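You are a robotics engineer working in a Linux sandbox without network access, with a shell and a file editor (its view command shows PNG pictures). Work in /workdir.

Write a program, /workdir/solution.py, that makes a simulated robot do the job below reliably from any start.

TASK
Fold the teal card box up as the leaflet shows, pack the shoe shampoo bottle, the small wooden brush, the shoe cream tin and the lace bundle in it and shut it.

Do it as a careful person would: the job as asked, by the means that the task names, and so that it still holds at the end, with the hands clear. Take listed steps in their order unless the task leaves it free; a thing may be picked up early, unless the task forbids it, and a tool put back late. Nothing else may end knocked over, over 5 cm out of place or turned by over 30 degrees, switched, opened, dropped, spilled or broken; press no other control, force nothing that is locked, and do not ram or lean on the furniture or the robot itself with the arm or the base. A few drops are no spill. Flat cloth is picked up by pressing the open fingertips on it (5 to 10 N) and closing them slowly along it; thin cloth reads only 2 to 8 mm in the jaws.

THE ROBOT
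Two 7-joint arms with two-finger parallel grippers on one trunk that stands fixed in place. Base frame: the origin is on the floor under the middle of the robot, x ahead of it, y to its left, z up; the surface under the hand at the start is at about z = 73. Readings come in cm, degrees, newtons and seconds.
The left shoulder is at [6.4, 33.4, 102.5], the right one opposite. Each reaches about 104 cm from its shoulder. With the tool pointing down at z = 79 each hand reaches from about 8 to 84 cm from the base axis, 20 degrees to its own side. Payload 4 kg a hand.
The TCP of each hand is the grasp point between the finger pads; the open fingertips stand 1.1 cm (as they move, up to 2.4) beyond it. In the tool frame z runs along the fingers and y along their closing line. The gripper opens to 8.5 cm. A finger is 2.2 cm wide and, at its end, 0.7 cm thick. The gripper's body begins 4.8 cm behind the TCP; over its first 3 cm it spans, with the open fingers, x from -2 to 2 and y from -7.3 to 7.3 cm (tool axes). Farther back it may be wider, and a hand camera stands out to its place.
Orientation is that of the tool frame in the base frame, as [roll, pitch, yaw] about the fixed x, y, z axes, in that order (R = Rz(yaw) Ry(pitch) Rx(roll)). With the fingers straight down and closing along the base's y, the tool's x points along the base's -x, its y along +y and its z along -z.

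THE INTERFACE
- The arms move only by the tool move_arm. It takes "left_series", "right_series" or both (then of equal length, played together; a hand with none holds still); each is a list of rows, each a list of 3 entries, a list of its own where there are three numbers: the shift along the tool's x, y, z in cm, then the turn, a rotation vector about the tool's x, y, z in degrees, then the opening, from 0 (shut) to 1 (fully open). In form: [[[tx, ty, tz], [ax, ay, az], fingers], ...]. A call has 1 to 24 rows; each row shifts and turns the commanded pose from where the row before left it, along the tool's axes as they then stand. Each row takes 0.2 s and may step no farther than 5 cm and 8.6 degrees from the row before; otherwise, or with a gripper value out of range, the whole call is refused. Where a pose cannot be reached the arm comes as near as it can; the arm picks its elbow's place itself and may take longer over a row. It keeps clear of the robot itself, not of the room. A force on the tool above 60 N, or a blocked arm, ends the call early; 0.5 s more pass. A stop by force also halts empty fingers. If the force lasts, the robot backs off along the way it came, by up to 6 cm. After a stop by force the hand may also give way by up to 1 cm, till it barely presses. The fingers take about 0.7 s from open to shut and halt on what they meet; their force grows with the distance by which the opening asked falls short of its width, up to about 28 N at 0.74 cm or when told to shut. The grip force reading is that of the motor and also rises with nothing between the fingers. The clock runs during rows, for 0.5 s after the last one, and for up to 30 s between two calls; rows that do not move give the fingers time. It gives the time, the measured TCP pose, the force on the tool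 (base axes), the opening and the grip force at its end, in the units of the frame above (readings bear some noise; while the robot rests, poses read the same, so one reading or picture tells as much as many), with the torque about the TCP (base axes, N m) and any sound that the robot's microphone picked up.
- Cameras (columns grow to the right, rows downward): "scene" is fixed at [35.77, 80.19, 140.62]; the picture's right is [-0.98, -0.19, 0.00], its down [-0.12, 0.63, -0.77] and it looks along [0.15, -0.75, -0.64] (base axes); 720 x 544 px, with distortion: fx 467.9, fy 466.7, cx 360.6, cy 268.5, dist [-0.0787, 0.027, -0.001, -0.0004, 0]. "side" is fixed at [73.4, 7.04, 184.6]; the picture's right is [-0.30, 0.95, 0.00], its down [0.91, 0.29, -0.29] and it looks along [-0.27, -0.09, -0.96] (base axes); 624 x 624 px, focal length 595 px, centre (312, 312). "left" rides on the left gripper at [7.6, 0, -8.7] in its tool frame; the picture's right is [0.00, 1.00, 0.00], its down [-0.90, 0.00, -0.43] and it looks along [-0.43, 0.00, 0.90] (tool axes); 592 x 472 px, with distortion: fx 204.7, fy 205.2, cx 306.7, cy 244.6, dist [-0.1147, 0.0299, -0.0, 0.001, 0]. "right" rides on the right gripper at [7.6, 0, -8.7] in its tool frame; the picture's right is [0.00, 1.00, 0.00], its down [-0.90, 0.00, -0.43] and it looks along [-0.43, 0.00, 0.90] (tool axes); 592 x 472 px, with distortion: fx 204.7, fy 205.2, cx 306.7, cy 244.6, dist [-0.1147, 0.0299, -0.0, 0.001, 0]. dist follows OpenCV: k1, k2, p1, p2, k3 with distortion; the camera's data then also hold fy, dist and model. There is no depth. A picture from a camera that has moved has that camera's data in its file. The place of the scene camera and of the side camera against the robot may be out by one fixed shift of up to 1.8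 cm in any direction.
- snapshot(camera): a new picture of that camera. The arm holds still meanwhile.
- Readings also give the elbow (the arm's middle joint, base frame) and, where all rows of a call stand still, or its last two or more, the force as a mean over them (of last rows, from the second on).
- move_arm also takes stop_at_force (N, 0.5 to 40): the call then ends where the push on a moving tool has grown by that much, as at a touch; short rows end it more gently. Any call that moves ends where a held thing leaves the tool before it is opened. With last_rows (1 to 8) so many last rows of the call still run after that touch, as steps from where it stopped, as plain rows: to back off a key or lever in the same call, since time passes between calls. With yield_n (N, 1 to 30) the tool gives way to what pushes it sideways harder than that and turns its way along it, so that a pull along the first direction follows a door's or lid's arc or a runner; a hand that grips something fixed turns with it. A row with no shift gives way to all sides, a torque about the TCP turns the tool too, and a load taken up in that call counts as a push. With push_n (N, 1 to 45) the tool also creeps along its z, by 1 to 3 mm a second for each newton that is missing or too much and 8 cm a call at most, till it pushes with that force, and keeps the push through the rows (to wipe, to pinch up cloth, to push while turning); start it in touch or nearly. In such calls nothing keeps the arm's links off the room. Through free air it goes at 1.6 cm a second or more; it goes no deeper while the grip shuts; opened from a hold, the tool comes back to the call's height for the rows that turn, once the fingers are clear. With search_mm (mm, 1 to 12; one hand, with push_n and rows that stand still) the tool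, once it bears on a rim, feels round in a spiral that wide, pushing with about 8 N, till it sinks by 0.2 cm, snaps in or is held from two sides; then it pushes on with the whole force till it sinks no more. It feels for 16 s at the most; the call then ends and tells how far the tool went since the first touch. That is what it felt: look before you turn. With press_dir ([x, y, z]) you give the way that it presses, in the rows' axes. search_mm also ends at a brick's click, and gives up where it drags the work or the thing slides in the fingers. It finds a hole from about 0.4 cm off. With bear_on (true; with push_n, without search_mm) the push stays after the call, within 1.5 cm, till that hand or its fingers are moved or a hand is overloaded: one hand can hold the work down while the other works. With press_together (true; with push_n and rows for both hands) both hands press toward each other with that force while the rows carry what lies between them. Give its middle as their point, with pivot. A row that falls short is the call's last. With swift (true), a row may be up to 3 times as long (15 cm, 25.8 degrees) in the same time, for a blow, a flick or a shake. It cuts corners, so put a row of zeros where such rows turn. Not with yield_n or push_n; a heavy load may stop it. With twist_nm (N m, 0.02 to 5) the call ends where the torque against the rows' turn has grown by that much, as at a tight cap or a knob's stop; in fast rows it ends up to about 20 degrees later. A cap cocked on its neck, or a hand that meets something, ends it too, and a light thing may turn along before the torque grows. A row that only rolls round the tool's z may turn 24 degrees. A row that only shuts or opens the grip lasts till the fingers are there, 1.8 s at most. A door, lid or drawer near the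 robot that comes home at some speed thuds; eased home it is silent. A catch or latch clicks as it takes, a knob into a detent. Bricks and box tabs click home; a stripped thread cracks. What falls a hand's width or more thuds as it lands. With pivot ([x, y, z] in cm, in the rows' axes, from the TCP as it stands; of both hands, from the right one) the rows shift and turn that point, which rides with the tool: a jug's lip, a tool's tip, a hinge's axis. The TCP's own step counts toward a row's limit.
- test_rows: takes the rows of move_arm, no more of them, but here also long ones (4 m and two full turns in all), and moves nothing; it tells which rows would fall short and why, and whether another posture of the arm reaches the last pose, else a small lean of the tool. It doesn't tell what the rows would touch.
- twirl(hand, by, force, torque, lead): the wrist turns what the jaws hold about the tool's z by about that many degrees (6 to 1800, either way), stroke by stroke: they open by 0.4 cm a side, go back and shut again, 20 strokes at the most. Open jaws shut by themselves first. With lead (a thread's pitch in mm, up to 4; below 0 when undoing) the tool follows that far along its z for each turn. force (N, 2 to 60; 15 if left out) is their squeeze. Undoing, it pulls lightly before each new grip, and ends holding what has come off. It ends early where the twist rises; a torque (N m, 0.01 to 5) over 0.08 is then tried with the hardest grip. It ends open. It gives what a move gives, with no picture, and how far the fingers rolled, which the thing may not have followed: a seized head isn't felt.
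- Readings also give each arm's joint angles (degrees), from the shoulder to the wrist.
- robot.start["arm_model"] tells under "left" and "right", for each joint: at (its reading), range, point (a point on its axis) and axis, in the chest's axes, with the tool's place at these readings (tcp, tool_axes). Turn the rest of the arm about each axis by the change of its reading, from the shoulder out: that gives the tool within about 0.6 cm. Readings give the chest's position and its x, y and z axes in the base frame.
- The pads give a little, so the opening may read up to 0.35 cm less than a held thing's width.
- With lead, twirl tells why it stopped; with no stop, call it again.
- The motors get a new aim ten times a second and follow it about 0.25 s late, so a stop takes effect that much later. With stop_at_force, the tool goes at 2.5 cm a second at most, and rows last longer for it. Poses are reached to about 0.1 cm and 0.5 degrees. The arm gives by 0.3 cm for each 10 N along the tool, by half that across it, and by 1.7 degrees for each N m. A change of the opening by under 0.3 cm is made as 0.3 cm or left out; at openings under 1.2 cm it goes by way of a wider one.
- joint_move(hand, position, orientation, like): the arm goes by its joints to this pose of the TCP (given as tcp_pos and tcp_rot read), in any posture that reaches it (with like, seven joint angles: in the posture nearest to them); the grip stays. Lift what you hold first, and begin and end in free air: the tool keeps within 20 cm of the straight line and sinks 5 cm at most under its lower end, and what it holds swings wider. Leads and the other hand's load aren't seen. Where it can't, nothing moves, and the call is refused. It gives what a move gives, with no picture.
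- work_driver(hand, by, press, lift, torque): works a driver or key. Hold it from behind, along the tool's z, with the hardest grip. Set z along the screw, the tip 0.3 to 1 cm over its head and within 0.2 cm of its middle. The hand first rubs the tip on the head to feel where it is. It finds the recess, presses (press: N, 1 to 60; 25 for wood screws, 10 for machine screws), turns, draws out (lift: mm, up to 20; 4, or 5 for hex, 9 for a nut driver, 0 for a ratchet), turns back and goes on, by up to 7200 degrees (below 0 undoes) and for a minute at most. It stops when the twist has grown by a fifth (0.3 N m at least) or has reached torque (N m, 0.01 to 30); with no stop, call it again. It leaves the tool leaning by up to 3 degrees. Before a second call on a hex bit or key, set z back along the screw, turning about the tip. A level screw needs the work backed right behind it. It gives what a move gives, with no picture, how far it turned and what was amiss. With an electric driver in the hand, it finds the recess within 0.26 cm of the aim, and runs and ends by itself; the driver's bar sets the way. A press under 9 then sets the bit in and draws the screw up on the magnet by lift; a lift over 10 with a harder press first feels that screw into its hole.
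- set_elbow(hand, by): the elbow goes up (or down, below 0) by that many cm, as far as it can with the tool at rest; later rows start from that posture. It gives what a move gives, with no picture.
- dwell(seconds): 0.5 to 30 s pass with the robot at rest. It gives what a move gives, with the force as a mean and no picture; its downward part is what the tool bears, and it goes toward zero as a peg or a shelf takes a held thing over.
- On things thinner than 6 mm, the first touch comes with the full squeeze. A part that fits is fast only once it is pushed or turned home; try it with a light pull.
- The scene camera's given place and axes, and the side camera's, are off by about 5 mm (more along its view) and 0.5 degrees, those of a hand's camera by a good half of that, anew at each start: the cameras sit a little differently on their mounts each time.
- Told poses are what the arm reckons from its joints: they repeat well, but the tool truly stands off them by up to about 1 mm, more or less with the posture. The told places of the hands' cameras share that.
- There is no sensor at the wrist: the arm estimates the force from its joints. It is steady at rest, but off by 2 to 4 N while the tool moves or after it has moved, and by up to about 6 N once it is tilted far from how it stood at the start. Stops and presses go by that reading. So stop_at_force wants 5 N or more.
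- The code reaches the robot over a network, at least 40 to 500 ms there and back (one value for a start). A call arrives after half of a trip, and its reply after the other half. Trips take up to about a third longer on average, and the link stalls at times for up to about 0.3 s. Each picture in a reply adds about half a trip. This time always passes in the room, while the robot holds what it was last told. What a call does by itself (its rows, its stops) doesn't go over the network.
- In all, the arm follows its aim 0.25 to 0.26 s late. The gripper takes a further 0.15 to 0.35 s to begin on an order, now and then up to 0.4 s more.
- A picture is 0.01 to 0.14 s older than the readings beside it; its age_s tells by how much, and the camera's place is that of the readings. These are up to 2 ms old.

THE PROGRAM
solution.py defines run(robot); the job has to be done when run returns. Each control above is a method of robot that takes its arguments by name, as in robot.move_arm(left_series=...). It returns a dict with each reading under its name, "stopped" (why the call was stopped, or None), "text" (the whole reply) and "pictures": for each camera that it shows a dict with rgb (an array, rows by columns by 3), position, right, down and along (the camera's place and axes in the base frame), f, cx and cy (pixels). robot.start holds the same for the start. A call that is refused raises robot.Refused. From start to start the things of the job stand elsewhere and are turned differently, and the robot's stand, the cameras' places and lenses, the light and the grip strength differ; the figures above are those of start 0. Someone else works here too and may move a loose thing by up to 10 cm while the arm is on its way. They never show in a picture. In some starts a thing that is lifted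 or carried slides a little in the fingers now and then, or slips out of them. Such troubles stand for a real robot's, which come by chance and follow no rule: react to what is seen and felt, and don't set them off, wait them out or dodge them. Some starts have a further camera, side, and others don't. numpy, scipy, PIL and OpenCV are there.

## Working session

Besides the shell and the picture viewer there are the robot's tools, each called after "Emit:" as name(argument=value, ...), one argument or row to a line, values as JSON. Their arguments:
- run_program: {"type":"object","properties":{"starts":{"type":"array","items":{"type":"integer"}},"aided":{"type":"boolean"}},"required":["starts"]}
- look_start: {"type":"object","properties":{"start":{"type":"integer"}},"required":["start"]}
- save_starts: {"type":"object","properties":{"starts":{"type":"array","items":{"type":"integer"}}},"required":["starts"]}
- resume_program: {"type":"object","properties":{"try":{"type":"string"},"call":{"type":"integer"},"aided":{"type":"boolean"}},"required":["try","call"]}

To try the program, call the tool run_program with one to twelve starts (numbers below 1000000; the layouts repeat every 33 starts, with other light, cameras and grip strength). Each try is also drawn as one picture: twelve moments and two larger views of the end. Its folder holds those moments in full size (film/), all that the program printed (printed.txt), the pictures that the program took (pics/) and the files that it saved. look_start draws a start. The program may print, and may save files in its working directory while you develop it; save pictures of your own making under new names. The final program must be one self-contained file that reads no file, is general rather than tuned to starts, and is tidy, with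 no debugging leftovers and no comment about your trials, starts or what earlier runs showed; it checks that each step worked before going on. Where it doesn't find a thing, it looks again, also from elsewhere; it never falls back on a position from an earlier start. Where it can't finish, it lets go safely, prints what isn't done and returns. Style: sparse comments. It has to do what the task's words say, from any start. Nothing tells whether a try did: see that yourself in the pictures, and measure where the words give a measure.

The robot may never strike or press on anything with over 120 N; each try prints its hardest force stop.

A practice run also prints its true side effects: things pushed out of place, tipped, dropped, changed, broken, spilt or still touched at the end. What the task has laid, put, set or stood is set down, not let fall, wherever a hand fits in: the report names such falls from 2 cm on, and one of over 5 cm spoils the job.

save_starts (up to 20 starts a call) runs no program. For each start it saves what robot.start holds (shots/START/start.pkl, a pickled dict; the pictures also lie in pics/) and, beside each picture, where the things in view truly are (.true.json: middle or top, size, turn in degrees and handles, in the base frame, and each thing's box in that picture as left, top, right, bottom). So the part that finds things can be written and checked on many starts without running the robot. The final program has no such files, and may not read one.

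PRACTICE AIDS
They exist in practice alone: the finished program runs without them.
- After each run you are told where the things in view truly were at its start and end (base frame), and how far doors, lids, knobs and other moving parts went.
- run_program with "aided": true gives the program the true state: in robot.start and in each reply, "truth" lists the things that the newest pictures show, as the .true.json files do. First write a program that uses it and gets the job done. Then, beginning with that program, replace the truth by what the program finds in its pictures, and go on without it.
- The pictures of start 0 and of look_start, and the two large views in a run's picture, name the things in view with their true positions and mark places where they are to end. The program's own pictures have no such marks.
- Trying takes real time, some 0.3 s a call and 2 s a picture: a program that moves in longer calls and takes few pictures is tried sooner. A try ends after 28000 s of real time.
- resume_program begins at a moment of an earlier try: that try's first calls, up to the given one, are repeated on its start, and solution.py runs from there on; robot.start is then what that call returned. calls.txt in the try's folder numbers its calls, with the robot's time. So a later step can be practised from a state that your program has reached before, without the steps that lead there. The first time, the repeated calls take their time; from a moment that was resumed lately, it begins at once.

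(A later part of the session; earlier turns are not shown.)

View /tmp/ends.png

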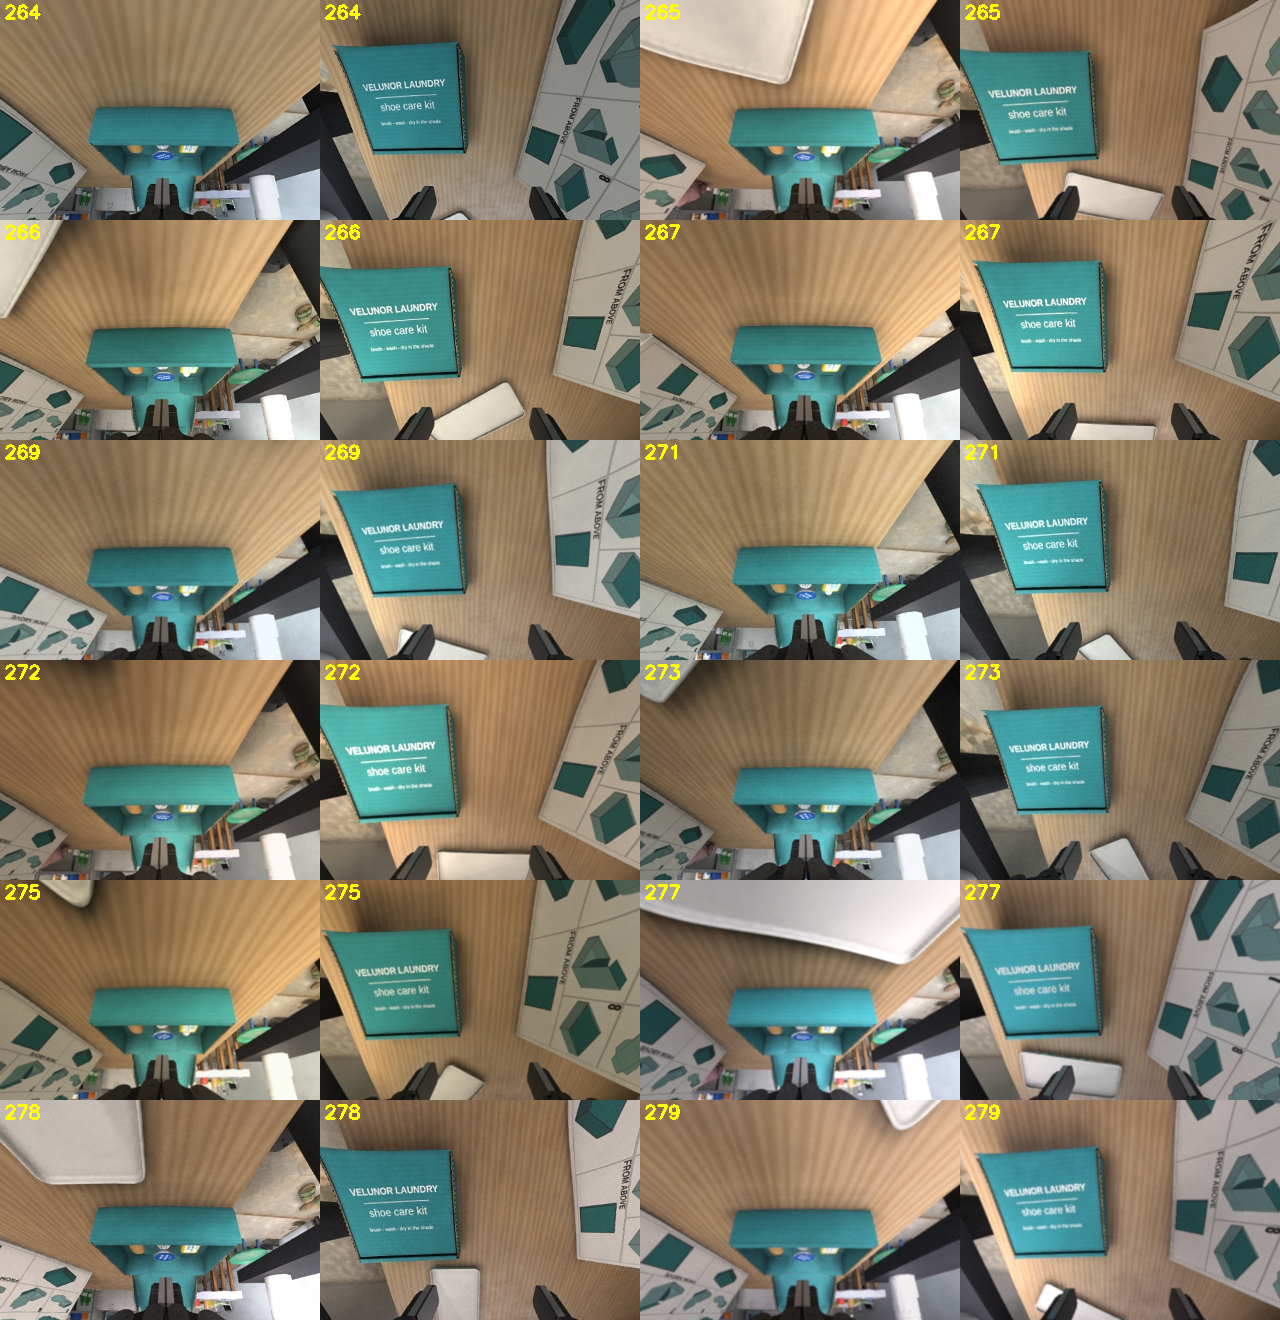

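```bash
cd /workdir; sed -n 420,985p solution.py
```

```text
    def covers(self, points, margin):
        x, y, _ = np.moveaxis(self.local(points), -1, 0)
        return rounded_box(x, y, self.length, self.width, 1) < margin


def colour_features(rgb):
    red, green, blue = np.moveaxis(rgb, 2, 0)
    warm = (red - blue) / (red + blue + 20)
    light = np.log(red + green + blue + 20)
    yellow = np.clip((2 * green - red - blue) / (2 * green + red + blue + 20) / 0.12 - 0.15, 0, 1) * (warm > 0.2)
    tan = np.clip(warm / 0.24, 0, 1.7) * (1 - yellow)
    return {'yellow': yellow, 'tan': tan, 'wood': tan + 0.6 * light,
            'cord': light + 5 * abs(light - cv2.blur(light, (3, 3))) - 0.5 * abs(warm) / 0.24,
            'blue': np.clip((blue - green) / (blue + green + 20) / 0.18, 0, 1) * (warm < -0.06)}


def find_tray(views):
    """Axes on the goods' tray, x along it, or None. It shows as a grey outline on the wood, with yellow and blue in it."""
    def summed(image, kernel):
        return cv2.filter2D(image.astype(np.float32), -1, kernel.astype(np.float32), borderType=cv2.BORDER_CONSTANT)

    step = 0.4
    x, y = np.meshgrid(np.arange(15, 105, step), np.arange(-70, 20, step))
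    total = weight = 0
    vivid = {'yellow': False, 'blue': False}
    for view in views:
        pixels = view.project(np.stack([x, y, np.full(x.shape, TABLE + 1)], -1))
        rgb, bare = view.sample(view.rgb, pixels), view.bare(pixels)
        known = (rgb.sum(2) > 170) * bare * (view.sample(view.teal, pixels) < 0.1)
        total = total + known * np.clip((view.sample(view.warm, pixels) - 0.17) / 0.08, -1, 1)
        weight = weight + known
        vivid = {name: seen | bare & (colour_features(rgb)[name] > 0.5) for name, seen in vivid.items()}
    wood = total / np.maximum(weight, 1)
    u, v = np.meshgrid(*[np.arange(-45, 46) * step] * 2)
    best = []
    for yaw in range(0, 180, 4):
        depth = rounded_box(u * cos(yaw) + v * sin(yaw), v * cos(yaw) - u * sin(yaw), 27.5, 12.5, 1.5)
        outer, inner = abs(depth - 1.2) < 0.8, abs(depth + 0.9) < 0.6
        score = summed(wood, outer / outer.sum() - inner / inner.sum())
        score += sum(np.minimum(summed(seen, depth < 0) * step ** 2 / 8, 0.5) for seen in vivid.values())
        best.append((score.max(), x.flat[score.argmax()], y.flat[score.argmax()], yaw))
    return Frame(*max(best)[1:]) if max(best)[0] > 1.3 else None


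def find_good(view, good, others, near, radius, base, edge, expected=False):
    """The place of a good that lies flat at height base, within radius of a point and clear of the others, or None."""
    def best(middle, yaw, radius, step, strict=0.85):
        span = np.arange(-round((radius + 5.6) / step), round((radius + 5.6) / step) + 1) * step
        x, y = np.meshgrid(span, span)
        frame = Frame(*middle[:2], yaw)
        points = np.stack([x, y, np.full(x.shape, base + good.height - 0.2)], -1) @ frame.axes.T + frame.origin
        pixels = view.project(points)
        features = colour_features(view.sample(view.rgb, pixels))
        shown = view.sample(np.ones_like(view.teal), pixels) * view.bare(pixels)

        def mean(image, patch, sx, sy):
            size = [max(round((patch[i + 1] - patch[i]) / step), 1) for i in (0, 2)]
            shift = [sign * (patch[i] + patch[i + 1]) / 2 / step + 0.5 * (1 - n % 2)
                     for i, sign, n in zip((0, 2), (sx, sy), size)]
            return cv2.warpAffine(cv2.blur(image, size), np.c_[np.eye(2), shift], image.shape,
                                  flags=cv2.INTER_LINEAR | cv2.WARP_INVERSE_MAP)

        steps = np.array([mean(features[name], inner, sx, sy) - mean(features[name], outer, sx, sy)
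                          for name, inner, outer in good.steps for sx in (1, -1) for sy in (1, -1)])
        whole = cv2.blur(shown, (round(good.length * 0.8 / step), round(good.width / step))) > 0.9
        free = np.all([np.hypot(x, y) <= radius, points[..., 0] > edge + 1,
                       *(~place.covers(points, -0.6) for place in others)], 0)
        score = ((1 - strict) * steps.mean(0) + strict * steps.min(0)) * whole * free
        return score.max(), *frame.point(x.flat[score.argmax()], y.flat[score.argmax()], 0)[:2], yaw

    round_top = good.length == good.width
    _, *middle, yaw = max(best(near, yaw, radius, 0.25) for yaw in range(0, 45 if round_top else 180, 10))
    score, *middle, yaw = max(best(middle, yaw + d, 0.5, 0.1) for d in (-6, -3, 0, 3, 6))
    found = Place(*max(best(middle, yaw + d, 0.5, 0.1, 0.1) for d in range(-6, 7, 2))[1:], good.length, good.width)
    return found if score > good.least * (0.7 if expected else 1) else None


def find_lump(view, box, tray, others, near, radius, edge):
    """The largest patch near a point, on the way from tray to box, that is none of these nor table nor another good, or None."""
    step = 0.2
    span = np.arange(-radius - 6, radius + 6, step)
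    x, y = np.meshgrid(near[0] + span, near[1] + span)
    points = np.stack([x, y, np.full(x.shape, TABLE + 2.5)], -1)
    pixels = view.project(points)
    rgb, warm, teal = view.sample(view.rgb, pixels), view.sample(view.warm, pixels, np.nan), view.sample(view.teal, pixels)
    card = cv2.erode(view.silhouette(view.rim_points(box)[2]), np.ones((5, 5))).astype(np.float32)
    depth = rounded_box(*np.moveaxis(tray.local(points), 2, 0)[:2], 27.5, 12.5, 1.5)
    shown = np.isfinite(warm) & view.bare(pixels) & (x > edge + 1.5)
    wood, light = shown & (abs(warm - 0.28) < 0.16), np.log(rgb.sum(2) + 20)
    contrast = light - cv2.blur(light * wood, (61, 61)) / (cv2.blur(wood * 1.0, (61, 61)) + 1e-6)
    even = (contrast > -0.5) & (contrast < 0.17)
    ground = wood & (depth > -1.5) & (even | (depth < 2)) | (abs(warm - 0.08) < 0.11) & (depth < 2)
    plain = (teal > 0.15) & (colour_features(rgb)['blue'] < 0.6) | ground & (view.sample(card, pixels) < 0.5)
    for place in others:
        plain |= place.covers(points, 0.7)
    odd = (shown & ~plain).astype(np.uint8)
    for operation, size in ((cv2.MORPH_OPEN, 3), (cv2.MORPH_CLOSE, 5), (cv2.MORPH_OPEN, 9)):
        odd = cv2.morphologyEx(odd, operation, cv2.getStructuringElement(cv2.MORPH_ELLIPSE, (size, size)))
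    outlines = cv2.findContours(odd, cv2.RETR_EXTERNAL, cv2.CHAIN_APPROX_NONE)[0]
    for outline in sorted(outlines, key=cv2.contourArea, reverse=True):
        middle, size, yaw = cv2.minAreaRect(outline)
        width, length = np.sort(size) * step + step
        place = Place(*(near[:2] + span[0] + np.array(middle) * step), yaw + 90 * (size[1] > size[0]), length, width, True)
        astray = np.linalg.norm(np.linspace(tray.origin, box.origin, 12) - place.origin, axis=1).min() > 15
        if cv2.contourArea(outline) * step ** 2 > 7 and width < 7 and length < 14:
            if not astray and np.linalg.norm(place.origin - near) < radius:
                return place
    return None


# Balls (x, y, z, radius in the tool's axes) that cover fingers, gripper, camera and wrist.
HULL = np.array([(0, 0, 1, 1.6), (0, 4, -3, 2.5), (0, -4, -3, 2.5), (0, 4.5, -7, 3), (0, -4.5, -7, 3), (0, 0, -10.5, 5.5),
                 (6.5, 0, -9.5, 3), (6, 0, -17, 4), (0, 0, -17, 4.8), (0, 0, -24, 4.8), (0, 0, -31, 5)])


def finger_reach(width):
    """How far the fingertips stand beyond the TCP at this opening."""
    return 2.36 - 1.26 * (max(width - 0.8, 0.0) / 7.7) ** 2.15


def bearing(hand, point):
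    return math.degrees(math.atan2(point[1] - SHOULDER[hand][1], point[0] - SHOULDER[hand][0]))


def distance(hand, point):
    return math.hypot(point[0] - SHOULDER[hand][0], point[1] - SHOULDER[hand][1])


class Pose:
    """A hand: the point between its fingertips, the heading of its camera, the lean of its wrist, its opening."""

    def __init__(self, tip, heading, lean=(0.0, 0.0), width=0.0):
        self.tip = np.array(tip, float)
        self.heading = float(heading)
        self.lean = np.array(lean, float)
        self.width = float(width)

    def but(self, **changes):
        return Pose(**{**vars(self), **changes})

    def raised(self, by):
        return self.but(tip=self.tip + UP * by)

    def above(self, height):
        return self.raised(max(TABLE + height - self.tip[2], 0))

    def axes(self):
        return turn([-self.lean[1], self.lean[0], 0]) @ turn([0, 0, self.heading]) @ np.diag([1.0, -1.0, -1.0])

    def tcp(self):
        return self.tip - self.axes()[:, 2] * finger_reach(self.width)

    def wrist(self):
        return self.tcp() - self.axes()[:, 2] * 31.0

    def stretch(self, hand):
        return np.linalg.norm(self.wrist() - SHOULDER[hand])

    def reachable(self, hand):
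        """The same pose, leaning toward the shoulder or away from it as far as the arm's reach calls for."""
        pose = self
        while not FOLDED < pose.stretch(hand) < STRETCHED and np.linalg.norm(pose.lean) < 65:
            pose = pose.but(lean=pose.lean + way(bearing(hand, self.tip))[:2] * (1 if pose.stretch(hand) < 50 else -1))
        return pose

    def hull(self, hand):
        """Middles and radii of balls round the hand and the forearm."""
        wrist, span = self.wrist(), min(self.stretch(hand), 73)
        along = (wrist - SHOULDER[hand]) / self.stretch(hand)
        up = UP - along * along[2]
        part = (42 ** 2 - 31.4 ** 2 + span ** 2) / (2 * span)
        elbow = SHOULDER[hand] + along * part + up / np.linalg.norm(up) * math.sqrt(max(42 ** 2 - part ** 2, 0))
        middles = np.vstack([HULL[:, :3] @ self.axes().T + self.tcp(), np.linspace(wrist, elbow, 5)[1:]])
        return middles, np.r_[HULL[:, 3], [5] * 4]

    def toward(self, goal, part):
        return Pose(*(a + (b - a) * part for a, b in zip(vars(self).values(), vars(goal).values())))


def gap(poses):
    (left, left_radii), (right, right_radii) = (poses[hand].hull(hand) for hand in HANDS)
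    return (np.linalg.norm(left[:, None] - right, axis=2) - left_radii[:, None] - right_radii).min()


def pressing(point, toward, lean, heading):
    """Shut fingers that lean toward a direction and touch the point with their lowest edge."""
    half = 1.1 * abs(cos(heading - toward)) + 0.55 * abs(sin(heading - toward))
    return Pose(point + UP * half * sin(lean), heading, lean * way(toward)[:2])


def overlook(point, heading, height):
    """A pose whose camera has the point in the free half of its picture."""
    return Pose(np.array([*point[:2], TABLE + height]) - way(heading) * 6, heading, width=FULL)


class Arms:
    """Moves the hands through absolute poses and keeps the commanded ones."""

    def __init__(self, robot):
        self.robot = robot
        self.read = dict(robot.start)
        self.aim = {}
        self.loaded = False
        self.clicks = 0
        for hand in HANDS:
            pose = self.actual(hand, min(self.width(hand), FULL))
            roll = self.read[hand + '_joint angles'][6]
            guess = bearing(hand, pose.tip) + (roll if hand == 'right' else -roll)
            self.aim[hand] = pose.but(heading=guess + wrap(pose.heading - guess))

    def actual(self, hand, width=None):
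        width = self.width(hand) if width is None else width
        axes = Rotation.from_euler('xyz', self.read[hand + '_tcp_rot'], degrees=True).as_matrix()
        back = -axes[:, 2]
        side = math.hypot(back[0], back[1])
        lean = back[:2] / max(side, 1e-9) * math.degrees(math.atan2(side, back[2]))
        flat = turn([lean[1], -lean[0], 0]) @ axes
        heading = math.degrees(math.atan2(flat[1, 0], flat[0, 0]))
        if hand in self.aim:
            heading = self.aim[hand].heading + wrap(heading - self.aim[hand].heading)
        return Pose(np.array(self.read[hand + '_tcp_pos']) + axes[:, 2] * finger_reach(width), heading, lean, width)

    def force(self, hand):
        return np.array(self.read[hand + '_wrist_force'], float)

    def width(self, hand):
        return self.read[hand + '_width']

    def steps(self, hand, poses, speed, last=None):
        out, last = [], last or self.aim[hand]
        for pose in poses:
            pose = pose.reachable(hand)
            middle = bearing(hand, pose.wrist())
            pose = pose.but(heading=middle + wrap(pose.heading - middle))
            swing = math.hypot(pose.heading - last.heading, np.linalg.norm(pose.lean - last.lean))
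            count = max(1, math.ceil(np.linalg.norm(pose.tip - last.tip) / (0.2 * speed) - 1e-6),
                        math.ceil(np.linalg.norm(pose.tcp() - last.tcp()) / 4.5), math.ceil(swing / 7.5))
            while any(self.too_long(last.toward(pose, i / count), last.toward(pose, (i + 1) / count)) for i in range(count)):
                count += 1
            out += [last.toward(pose, (i + 1) / count) for i in range(count)]
            last = pose
        return out

    def too_long(self, last, pose):
        shift, swing, _ = self.row(last, pose)
        return np.linalg.norm(shift) > 4.9 or np.linalg.norm(swing) > 8.5

    @staticmethod
    def row(last, pose):
        axes = last.axes()
        return [(axes.T @ (pose.tcp() - last.tcp())).tolist(), rotvec(axes.T @ pose.axes()).tolist(),
                float(np.clip(pose.width / FULL, 0, 1))]

    def take(self, reply):
        self.read.update(reply)
        self.clicks += sum(line.count('click') for line in reply['text'].splitlines() if line.startswith('heard'))

    def move(self, paths, speed=22.0, settle=0, **options):
        """Plays a list of poses for each hand, and raises Trouble where that is stopped or falls short."""
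        steps = {hand: self.steps(hand, poses, speed) for hand, poses in paths.items()}
        steps = {hand: s + s[-1:] * settle for hand, s in steps.items()}
        restarts = 0
        while any(steps.values()):
            count = min(max(map(len, steps.values())), 24)
            part = {hand: (s + s[-1:] * count)[:count] for hand, s in steps.items() if s}
            self.take(self.robot.move_arm(**options, **{
                hand + '_series': [self.row(*pair) for pair in zip([self.aim[hand]] + s, s)] for hand, s in part.items()}))
            text, stopped = self.read['text'], self.read['stopped']
            reason = stopped or next((line for line in text.splitlines() if 'out of reach' in line), None)
            self.aim.update({hand: s[-1] for hand, s in part.items()})
            if not reason:
                steps = {hand: s[count:] for hand, s in steps.items()}
                continue
            steps = {hand: steps.get(hand) or [self.aim[hand]] for hand in HANDS}
            self.resync(HANDS if stopped else part)
            # Card that is meant to slide in the jaws counts as a lost load, too.
            row = re.search(r'stopped in row (\d+).*held thing left', text)
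            if self.loaded or not row or restarts > 5:
                raise Trouble(reason)
            restarts += 1
            steps = {hand: self.steps(hand, s[min(int(row.group(1)), len(s)) - 1:], speed) for hand, s in steps.items()}

    def resync(self, hands):
        self.aim.update({hand: self.actual(hand, self.aim[hand].width) for hand in hands})

    def go(self, hand, *poses, **options):
        self.move({hand: list(poses)}, **options)

    def plan(self, stages, height):
        """The paths for these goals, one stage after the other, and how near the arms come on them."""
        now, paths, least = dict(self.aim), [], 99.0
        for goals in stages:
            paths.append({hand: [now[hand].above(height), goal.above(height), goal] for hand, goal in goals.items()})
            steps = {hand: self.steps(hand, poses, 22, now[hand]) for hand, poses in paths[-1].items()}
            for i in range(max(map(len, steps.values()))):
                now.update({hand: s[min(i, len(s) - 1)] for hand, s in steps.items()})
                least = min(least, gap(now))
        return paths, least

    def travel(self, goals, height=10.0, settle=1):
        """Takes each hand up, across and down to its goal, in an order that keeps the arms apart."""
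        singly = [{hand: goal} for hand, goal in goals.items()]
        orders = [[goals], singly, singly[::-1]]
        for hand, y in (('right', -22), ('left', 22)):
            aside = self.aim[hand].above(height)
            if hand in goals or not (self.loaded or self.aim[hand].tip[2] < TABLE + 5):
                orders.append([{hand: aside.but(tip=aside.tip + (0, y, 0))}, *sorted(singly, key=lambda goal: hand in goal)])
        needed = min(2.5, gap(self.aim), gap({**self.aim, **goals}) if len(goals) > 1 else 2.5) - 0.2
        plans = []
        for order in orders:
            plans.append(self.plan(order, height))
            if plans[-1][1] > needed:
                break
        for paths in max(plans, key=lambda plan: plan[1])[0]:
            self.move(paths, settle=settle)
        off = [hand for hand, goal in goals.items() if np.linalg.norm(self.actual(hand, goal.width).tip - goal.tip) > 0.6]
        if off and settle:
            self.wait(0.6)
            self.resync(off)
            self.move({hand: [goals[hand]] for hand in off}, settle=1)

    def wait(self, seconds):
        self.take(self.robot.dwell(seconds=seconds))

    def swing_elbow(self, hand, low, high):
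        """Keeps the elbow a little outward: the upper arm's roll drifts, and inward the arms get in each other's way."""
        pose, goal = self.aim[hand], (low + high) / 2
        if low < self.read[hand + '_joint angles'][2] < high or pose.tip[2] < TABLE + 9:
            return
        for _ in range(4):
            joints = np.array(self.read[hand + '_joint angles'])
            if abs(goal - joints[2]) < 8:
                return
            like = joints + np.clip(goal - joints[2], -40, 40) * np.array([0.6, 0, 1, 0, -0.55, 0, 0.5])
            try:
                self.take(self.robot.joint_move(
                    hand=hand, position=pose.tcp().tolist(), like=like.tolist(),
                    orientation=Rotation.from_matrix(pose.axes()).as_euler('xyz', degrees=True).tolist()))
            except self.robot.Refused:
                return
            if self.read['stopped']:
                self.resync(HANDS)
                return

    def picture(self, camera):
        return self.robot.snapshot(camera=camera)['pictures'][camera]


SLACK = 2.0


class Bench:
    """What is known of the table, the tray and the box, and the moves that all steps share."""

    def __init__(self, robot):
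        self.robot = robot
        self.arms = Arms(robot)
        self.corrections = {hand: np.zeros(6) for hand in HANDS}
        self.box = self.edge = self.tray = None
        self.latched = False
        self.holding = None
        self.bent = set()
        self.goods = {}
        self.handled = set()

    def view(self, camera):
        return View(camera, self.arms.picture(camera), self.corrections.get(camera, np.zeros(6)))

    def rest(self, hand):
        return Pose((min(self.edge + 8, 46), 52 if hand == 'left' else -20, TABLE + 22), 0)

    def survey(self):
        """Finds the blank, the table's edge and the tray, and measures how the hands' cameras sit."""
        arms = self.arms
        views = [View(hand, self.robot.start['pictures'][hand]) for hand in HANDS]
        for x, y in ((50, 25), (42, 10), (58, 35), (None, None)):
            self.box, self.edge = find_blank(views), find_edge(views)
            if self.box and self.edge:
                break
            if x is None:
                raise Trouble('the blank or the edge of the table is nowhere to be seen')
            arms.travel({'left': overlook((x, y), -90, 28), 'right': overlook((x, y - 45), 90, 28)}, 24)
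            views = [self.view(hand) for hand in HANDS]
        measured = False
        for x, y in ((26, -28), (34, -34), (16, -30), (26, -18)):
            middle = self.box.point(0, 8, 0)
            views = []
            for left, right in ((-90, ((self.edge + x, y), 0, 28)), (90, ((self.edge + 10, middle[1] - 22), 90, 16))):
                arms.travel({'left': overlook(middle + (0, 8, 0), left, 19),
                             'right': overlook(*right)}, 16, settle=2)
                views += [self.view(hand) for hand in HANDS]
            self.tray = find_tray(views[1::2]) or find_tray(views[1:2]) or self.tray
            self.edge = find_edge(views) or self.edge
            first, last = find_blank(views[:1], self.box), find_blank(views[2:3], self.box)
            self.box = last or first or self.box
            if first and last and np.linalg.norm(first.origin - last.origin) < 3 and abs(wrap(first.yaw - last.yaw)) < 3:
                corrections = dict(self.corrections)
                box = fit_box(views, last, corrections=corrections)
                if box.share > 0.6:
                    self.box, self.corrections, measured = box, corrections, True
            if measured and self.tray:
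                return
        raise Trouble('the tray is nowhere to be seen' if measured else 'the blank cannot be measured')

    def look(self, *hands, unsure=None, ranges=None, earlier=()):
        """Updates the box from the hands' cameras. Gives how far it had moved."""
        fixed = ('front', 'top', 'inner') if self.latched else ()
        loose = {name: 3.0 for name, angle in self.box.folds.items() if angle and name not in fixed}
        loose.update({name: 15.0 for name in [*(unsure or ()), *(ranges or ())]})
        found = locate([*earlier, *map(self.view, hands)], self.box, loose, ranges)
        if not found:
            raise Trouble('lost sight of the box')
        moved = np.linalg.norm(found.origin - self.box.origin) + abs(wrap(found.yaw - self.box.yaw)) / 4
        self.box = found
        return moved

    def work_x(self):
        """The near panels either hang well over the table's edge or lie well inside it, within the left hand's reach."""
        return min(self.edge + 11, max(self.edge + 10, 54.4)) if self.edge > 37.5 else max(self.edge + 18.8, 48.8)

    def lid_left(self):
        return cos(self.box.yaw) > 0

    def work_place(self):
        """Where the box is worked on: square to the table's edge, clear of the tray and in reach of both hands."""
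        x = self.work_x()
        if self.latched:
            return Frame(x, max(self.tray_side(x - 14, x + 14) + 14, 4), 0)
        if self.lid_left():
            return Frame(x, max(self.tray_side(x - 17, x + 17) + 26.5, 16), 0)
        return Frame(x, max(self.tray_side(x - 11, x + 11) + 41.5, self.tray_side(x - 17, x + 17) + 35, 18), 180)

    def in_place(self, slack=0.0):
        goal = self.work_place()
        dx, dy, _ = self.box.origin - goal.origin
        return (-1.1 - 0.6 * slack < dx < 1.1 + 0.8 * slack and -1.5 - slack < dy < 3 + 2 * slack
                and abs(wrap(self.box.yaw - goal.yaw)) < 3.5 + 3 * slack)

    def approach(self, goals, cameras, height=10.0, anywhere=False):
        """Brings the hands over their places on the box, following it if it has been moved meanwhile."""
        for _ in range(4):
            self.arms.travel(goals(), height)
            if self.look(*cameras) < 1.5:
                return
            if not anywhere and not self.in_place(SLACK):
                raise Trouble('the box has been moved')
        raise Trouble('the box does not stay in place')

    def withdraw(self):
        """Opens the fingers where they are and lifts both hands clear."""
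        arms = self.arms
        arms.loaded = False
        self.holding = None
        for hand in sorted(HANDS, key=lambda hand: -arms.width(hand)):
            pose = arms.actual(hand)
            if pose.tip[2] > TABLE + (15 if pose.width > 8.2 else 28):
                continue
            if pose.width > 0.15:
                pose = pose.but(width=min(max(pose.width + 1, 6), FULL)).raised(0.3)
            back = pose.but(tip=pose.tip + UP - pose.axes()[:, 2] * 6)
            for path, settle in (([pose], 3), ([pose.raised(1), back], 0), ([back.above(16)], 0)):
                with suppress(Trouble):
                    arms.go(hand, *path, speed=12, settle=settle)

    def clearance(self):
        """A height at which a hand passes over all of the box."""
        return max(self.box.points('border')[:, 2].max() - TABLE + 4, 12)

    def inspect(self, ranges=None):
        """Looks the box over from four places round the panel in doubt, and from higher up if need be."""
        arms = self.arms
        height = self.clearance() + 4
        arms.travel({'right': self.rest('right')}, height, settle=0)
        middle = self.box.point(0, PANELS[next(iter(ranges or ['floor']))].hinge[1], 0)
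        for rise in (3, 12):
            views = []
            for heading, x, y in ((90, 7, 0), (90, -6, 0), (0, 0, -9), (0, 0, 9)):
                arms.travel({'left': overlook(middle + (x, y, 0), heading, height + rise)}, height)
                views.append(self.view('left'))
            try:
                return self.look(ranges=ranges, earlier=views)
            except Trouble:
                continue
        raise Trouble('lost sight of the box')

    def attempt(self, what, action, done, ranges=None, tries=4):
        """Runs a step until it is seen to have worked."""
        for count in range(tries):
            if done():
                return
            try:
                for hand in HANDS:
                    self.arms.swing_elbow(hand, -40, 8)
                action(count)
            except Trouble as trouble:
                print(f'{what}: {trouble}')
                self.withdraw()
                self.inspect(ranges)
        if not done():
            raise Trouble(f'could not {what}')

    def hold(self, hand, pose, force, brace=None):
        """Presses shut fingers on the card with this force, braced against a push from the direction given."""
        arms = self.arms
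        arms.go(hand, pose.raised(1.6), settle=1)
        free, shift = arms.force(hand), UP * (0.4 - 0.04 * force)
        for _ in range(4):
            arms.go(hand, pose.but(tip=pose.tip + shift), speed=4, settle=1)
            *sideways, push = arms.force(hand) - free
            miss = np.zeros(2)
            if brace is not None and push > 8:
                miss = np.array(sideways) * min(force / push, 2) + 6 * way(brace)[:2]
            if push > force - 4 and np.linalg.norm(miss) < 5:
                return
            shift += (*0.07 * miss, (push - force) * np.clip((0.4 - shift[2]) / max(push, 1), 0.035, 0.07))
            # An arm that lags much farther behind its aim counts as blocked.
            shift *= min(1, 3 / np.linalg.norm(shift))
        if push < 0.65 * force:
            raise Trouble('the fingers find nothing to press on')

    def tray_side(self, low, high):
        """The largest y that the tray takes up between these two x."""
        rim = [self.tray.point(13.75 * a, 6.25 * b, 0) for t in np.linspace(-1, 1, 21)
               for a, b in ((t, 1), (t, -1), (1, t), (-1, t))]
        return max(y - 2 * max(low - x, x - high, 0) for x, y, _ in rim)

    def slide(self, name, route):
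        """Pinches a standing wall and leads the box along a route of (x, y, yaw, tilt)."""
        arms = self.arms
        depth = -0.34 if name == 'front' else 0.1

        def grip(box, z, width, tilt=0.0):
            crease = box.crease(name)
            r = 0.15 + (depth - 0.15) * cos(tilt) + z * sin(tilt)
            return crease.pose((r, 0, z * cos(tilt) + (0.2 - depth) * sin(tilt)), facing, (tilt, 0), width)

        end = self.box.moved(*route[-1][:3])
        facing = min((90, -90), key=lambda d: max(
            abs(wrap(box.crease(name).yaw + d - bearing('left', box.crease(name).origin))) for box in (self.box, end)))
        self.approach(lambda: {'left': grip(self.box, 10, 4.5)}, ['left'], self.clearance(), anywhere=True)
        arms.go('left', grip(self.box, 3, 4.5))
        arms.go('left', grip(self.box, 3, 0), settle=4)
        if not 0.15 < arms.width('left') < 1.6:
            raise Trouble('the wall is not between the fingers')
        last, path = np.array([*self.box.origin[:2], self.box.yaw, 0.0]), []
        for place in np.array(route, float):
            place[2] = last[2] + wrap(place[2] - last[2])
            count = math.ceil(max(np.linalg.norm(place[:2] - last[:2]) / 1.6, abs(place[2:] - last[2:]).max() / 4, 1))
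            for x, y, yaw, tilt in np.linspace(last, place, count + 1)[1:]:
                path.append(grip(self.box.moved(x, y, yaw), 3, 0, tilt))
            last = place
        arms.loaded = True
        try:
            arms.go('left', *path, settle=1)
        finally:
            arms.loaded = False
            here = arms.actual('left')
            yaw = here.heading - facing - PANELS[name].outward
            origin = here.tip - Box(0, 0, yaw).crease(name).point(depth, 0, 0)
            self.box = self.box.moved(*origin[:2], wrap(yaw))
        arms.go('left', grip(end, 3, 4.5), settle=3)
        arms.go('left', grip(end, 13, 4.5), settle=1)
        self.look('left')
```

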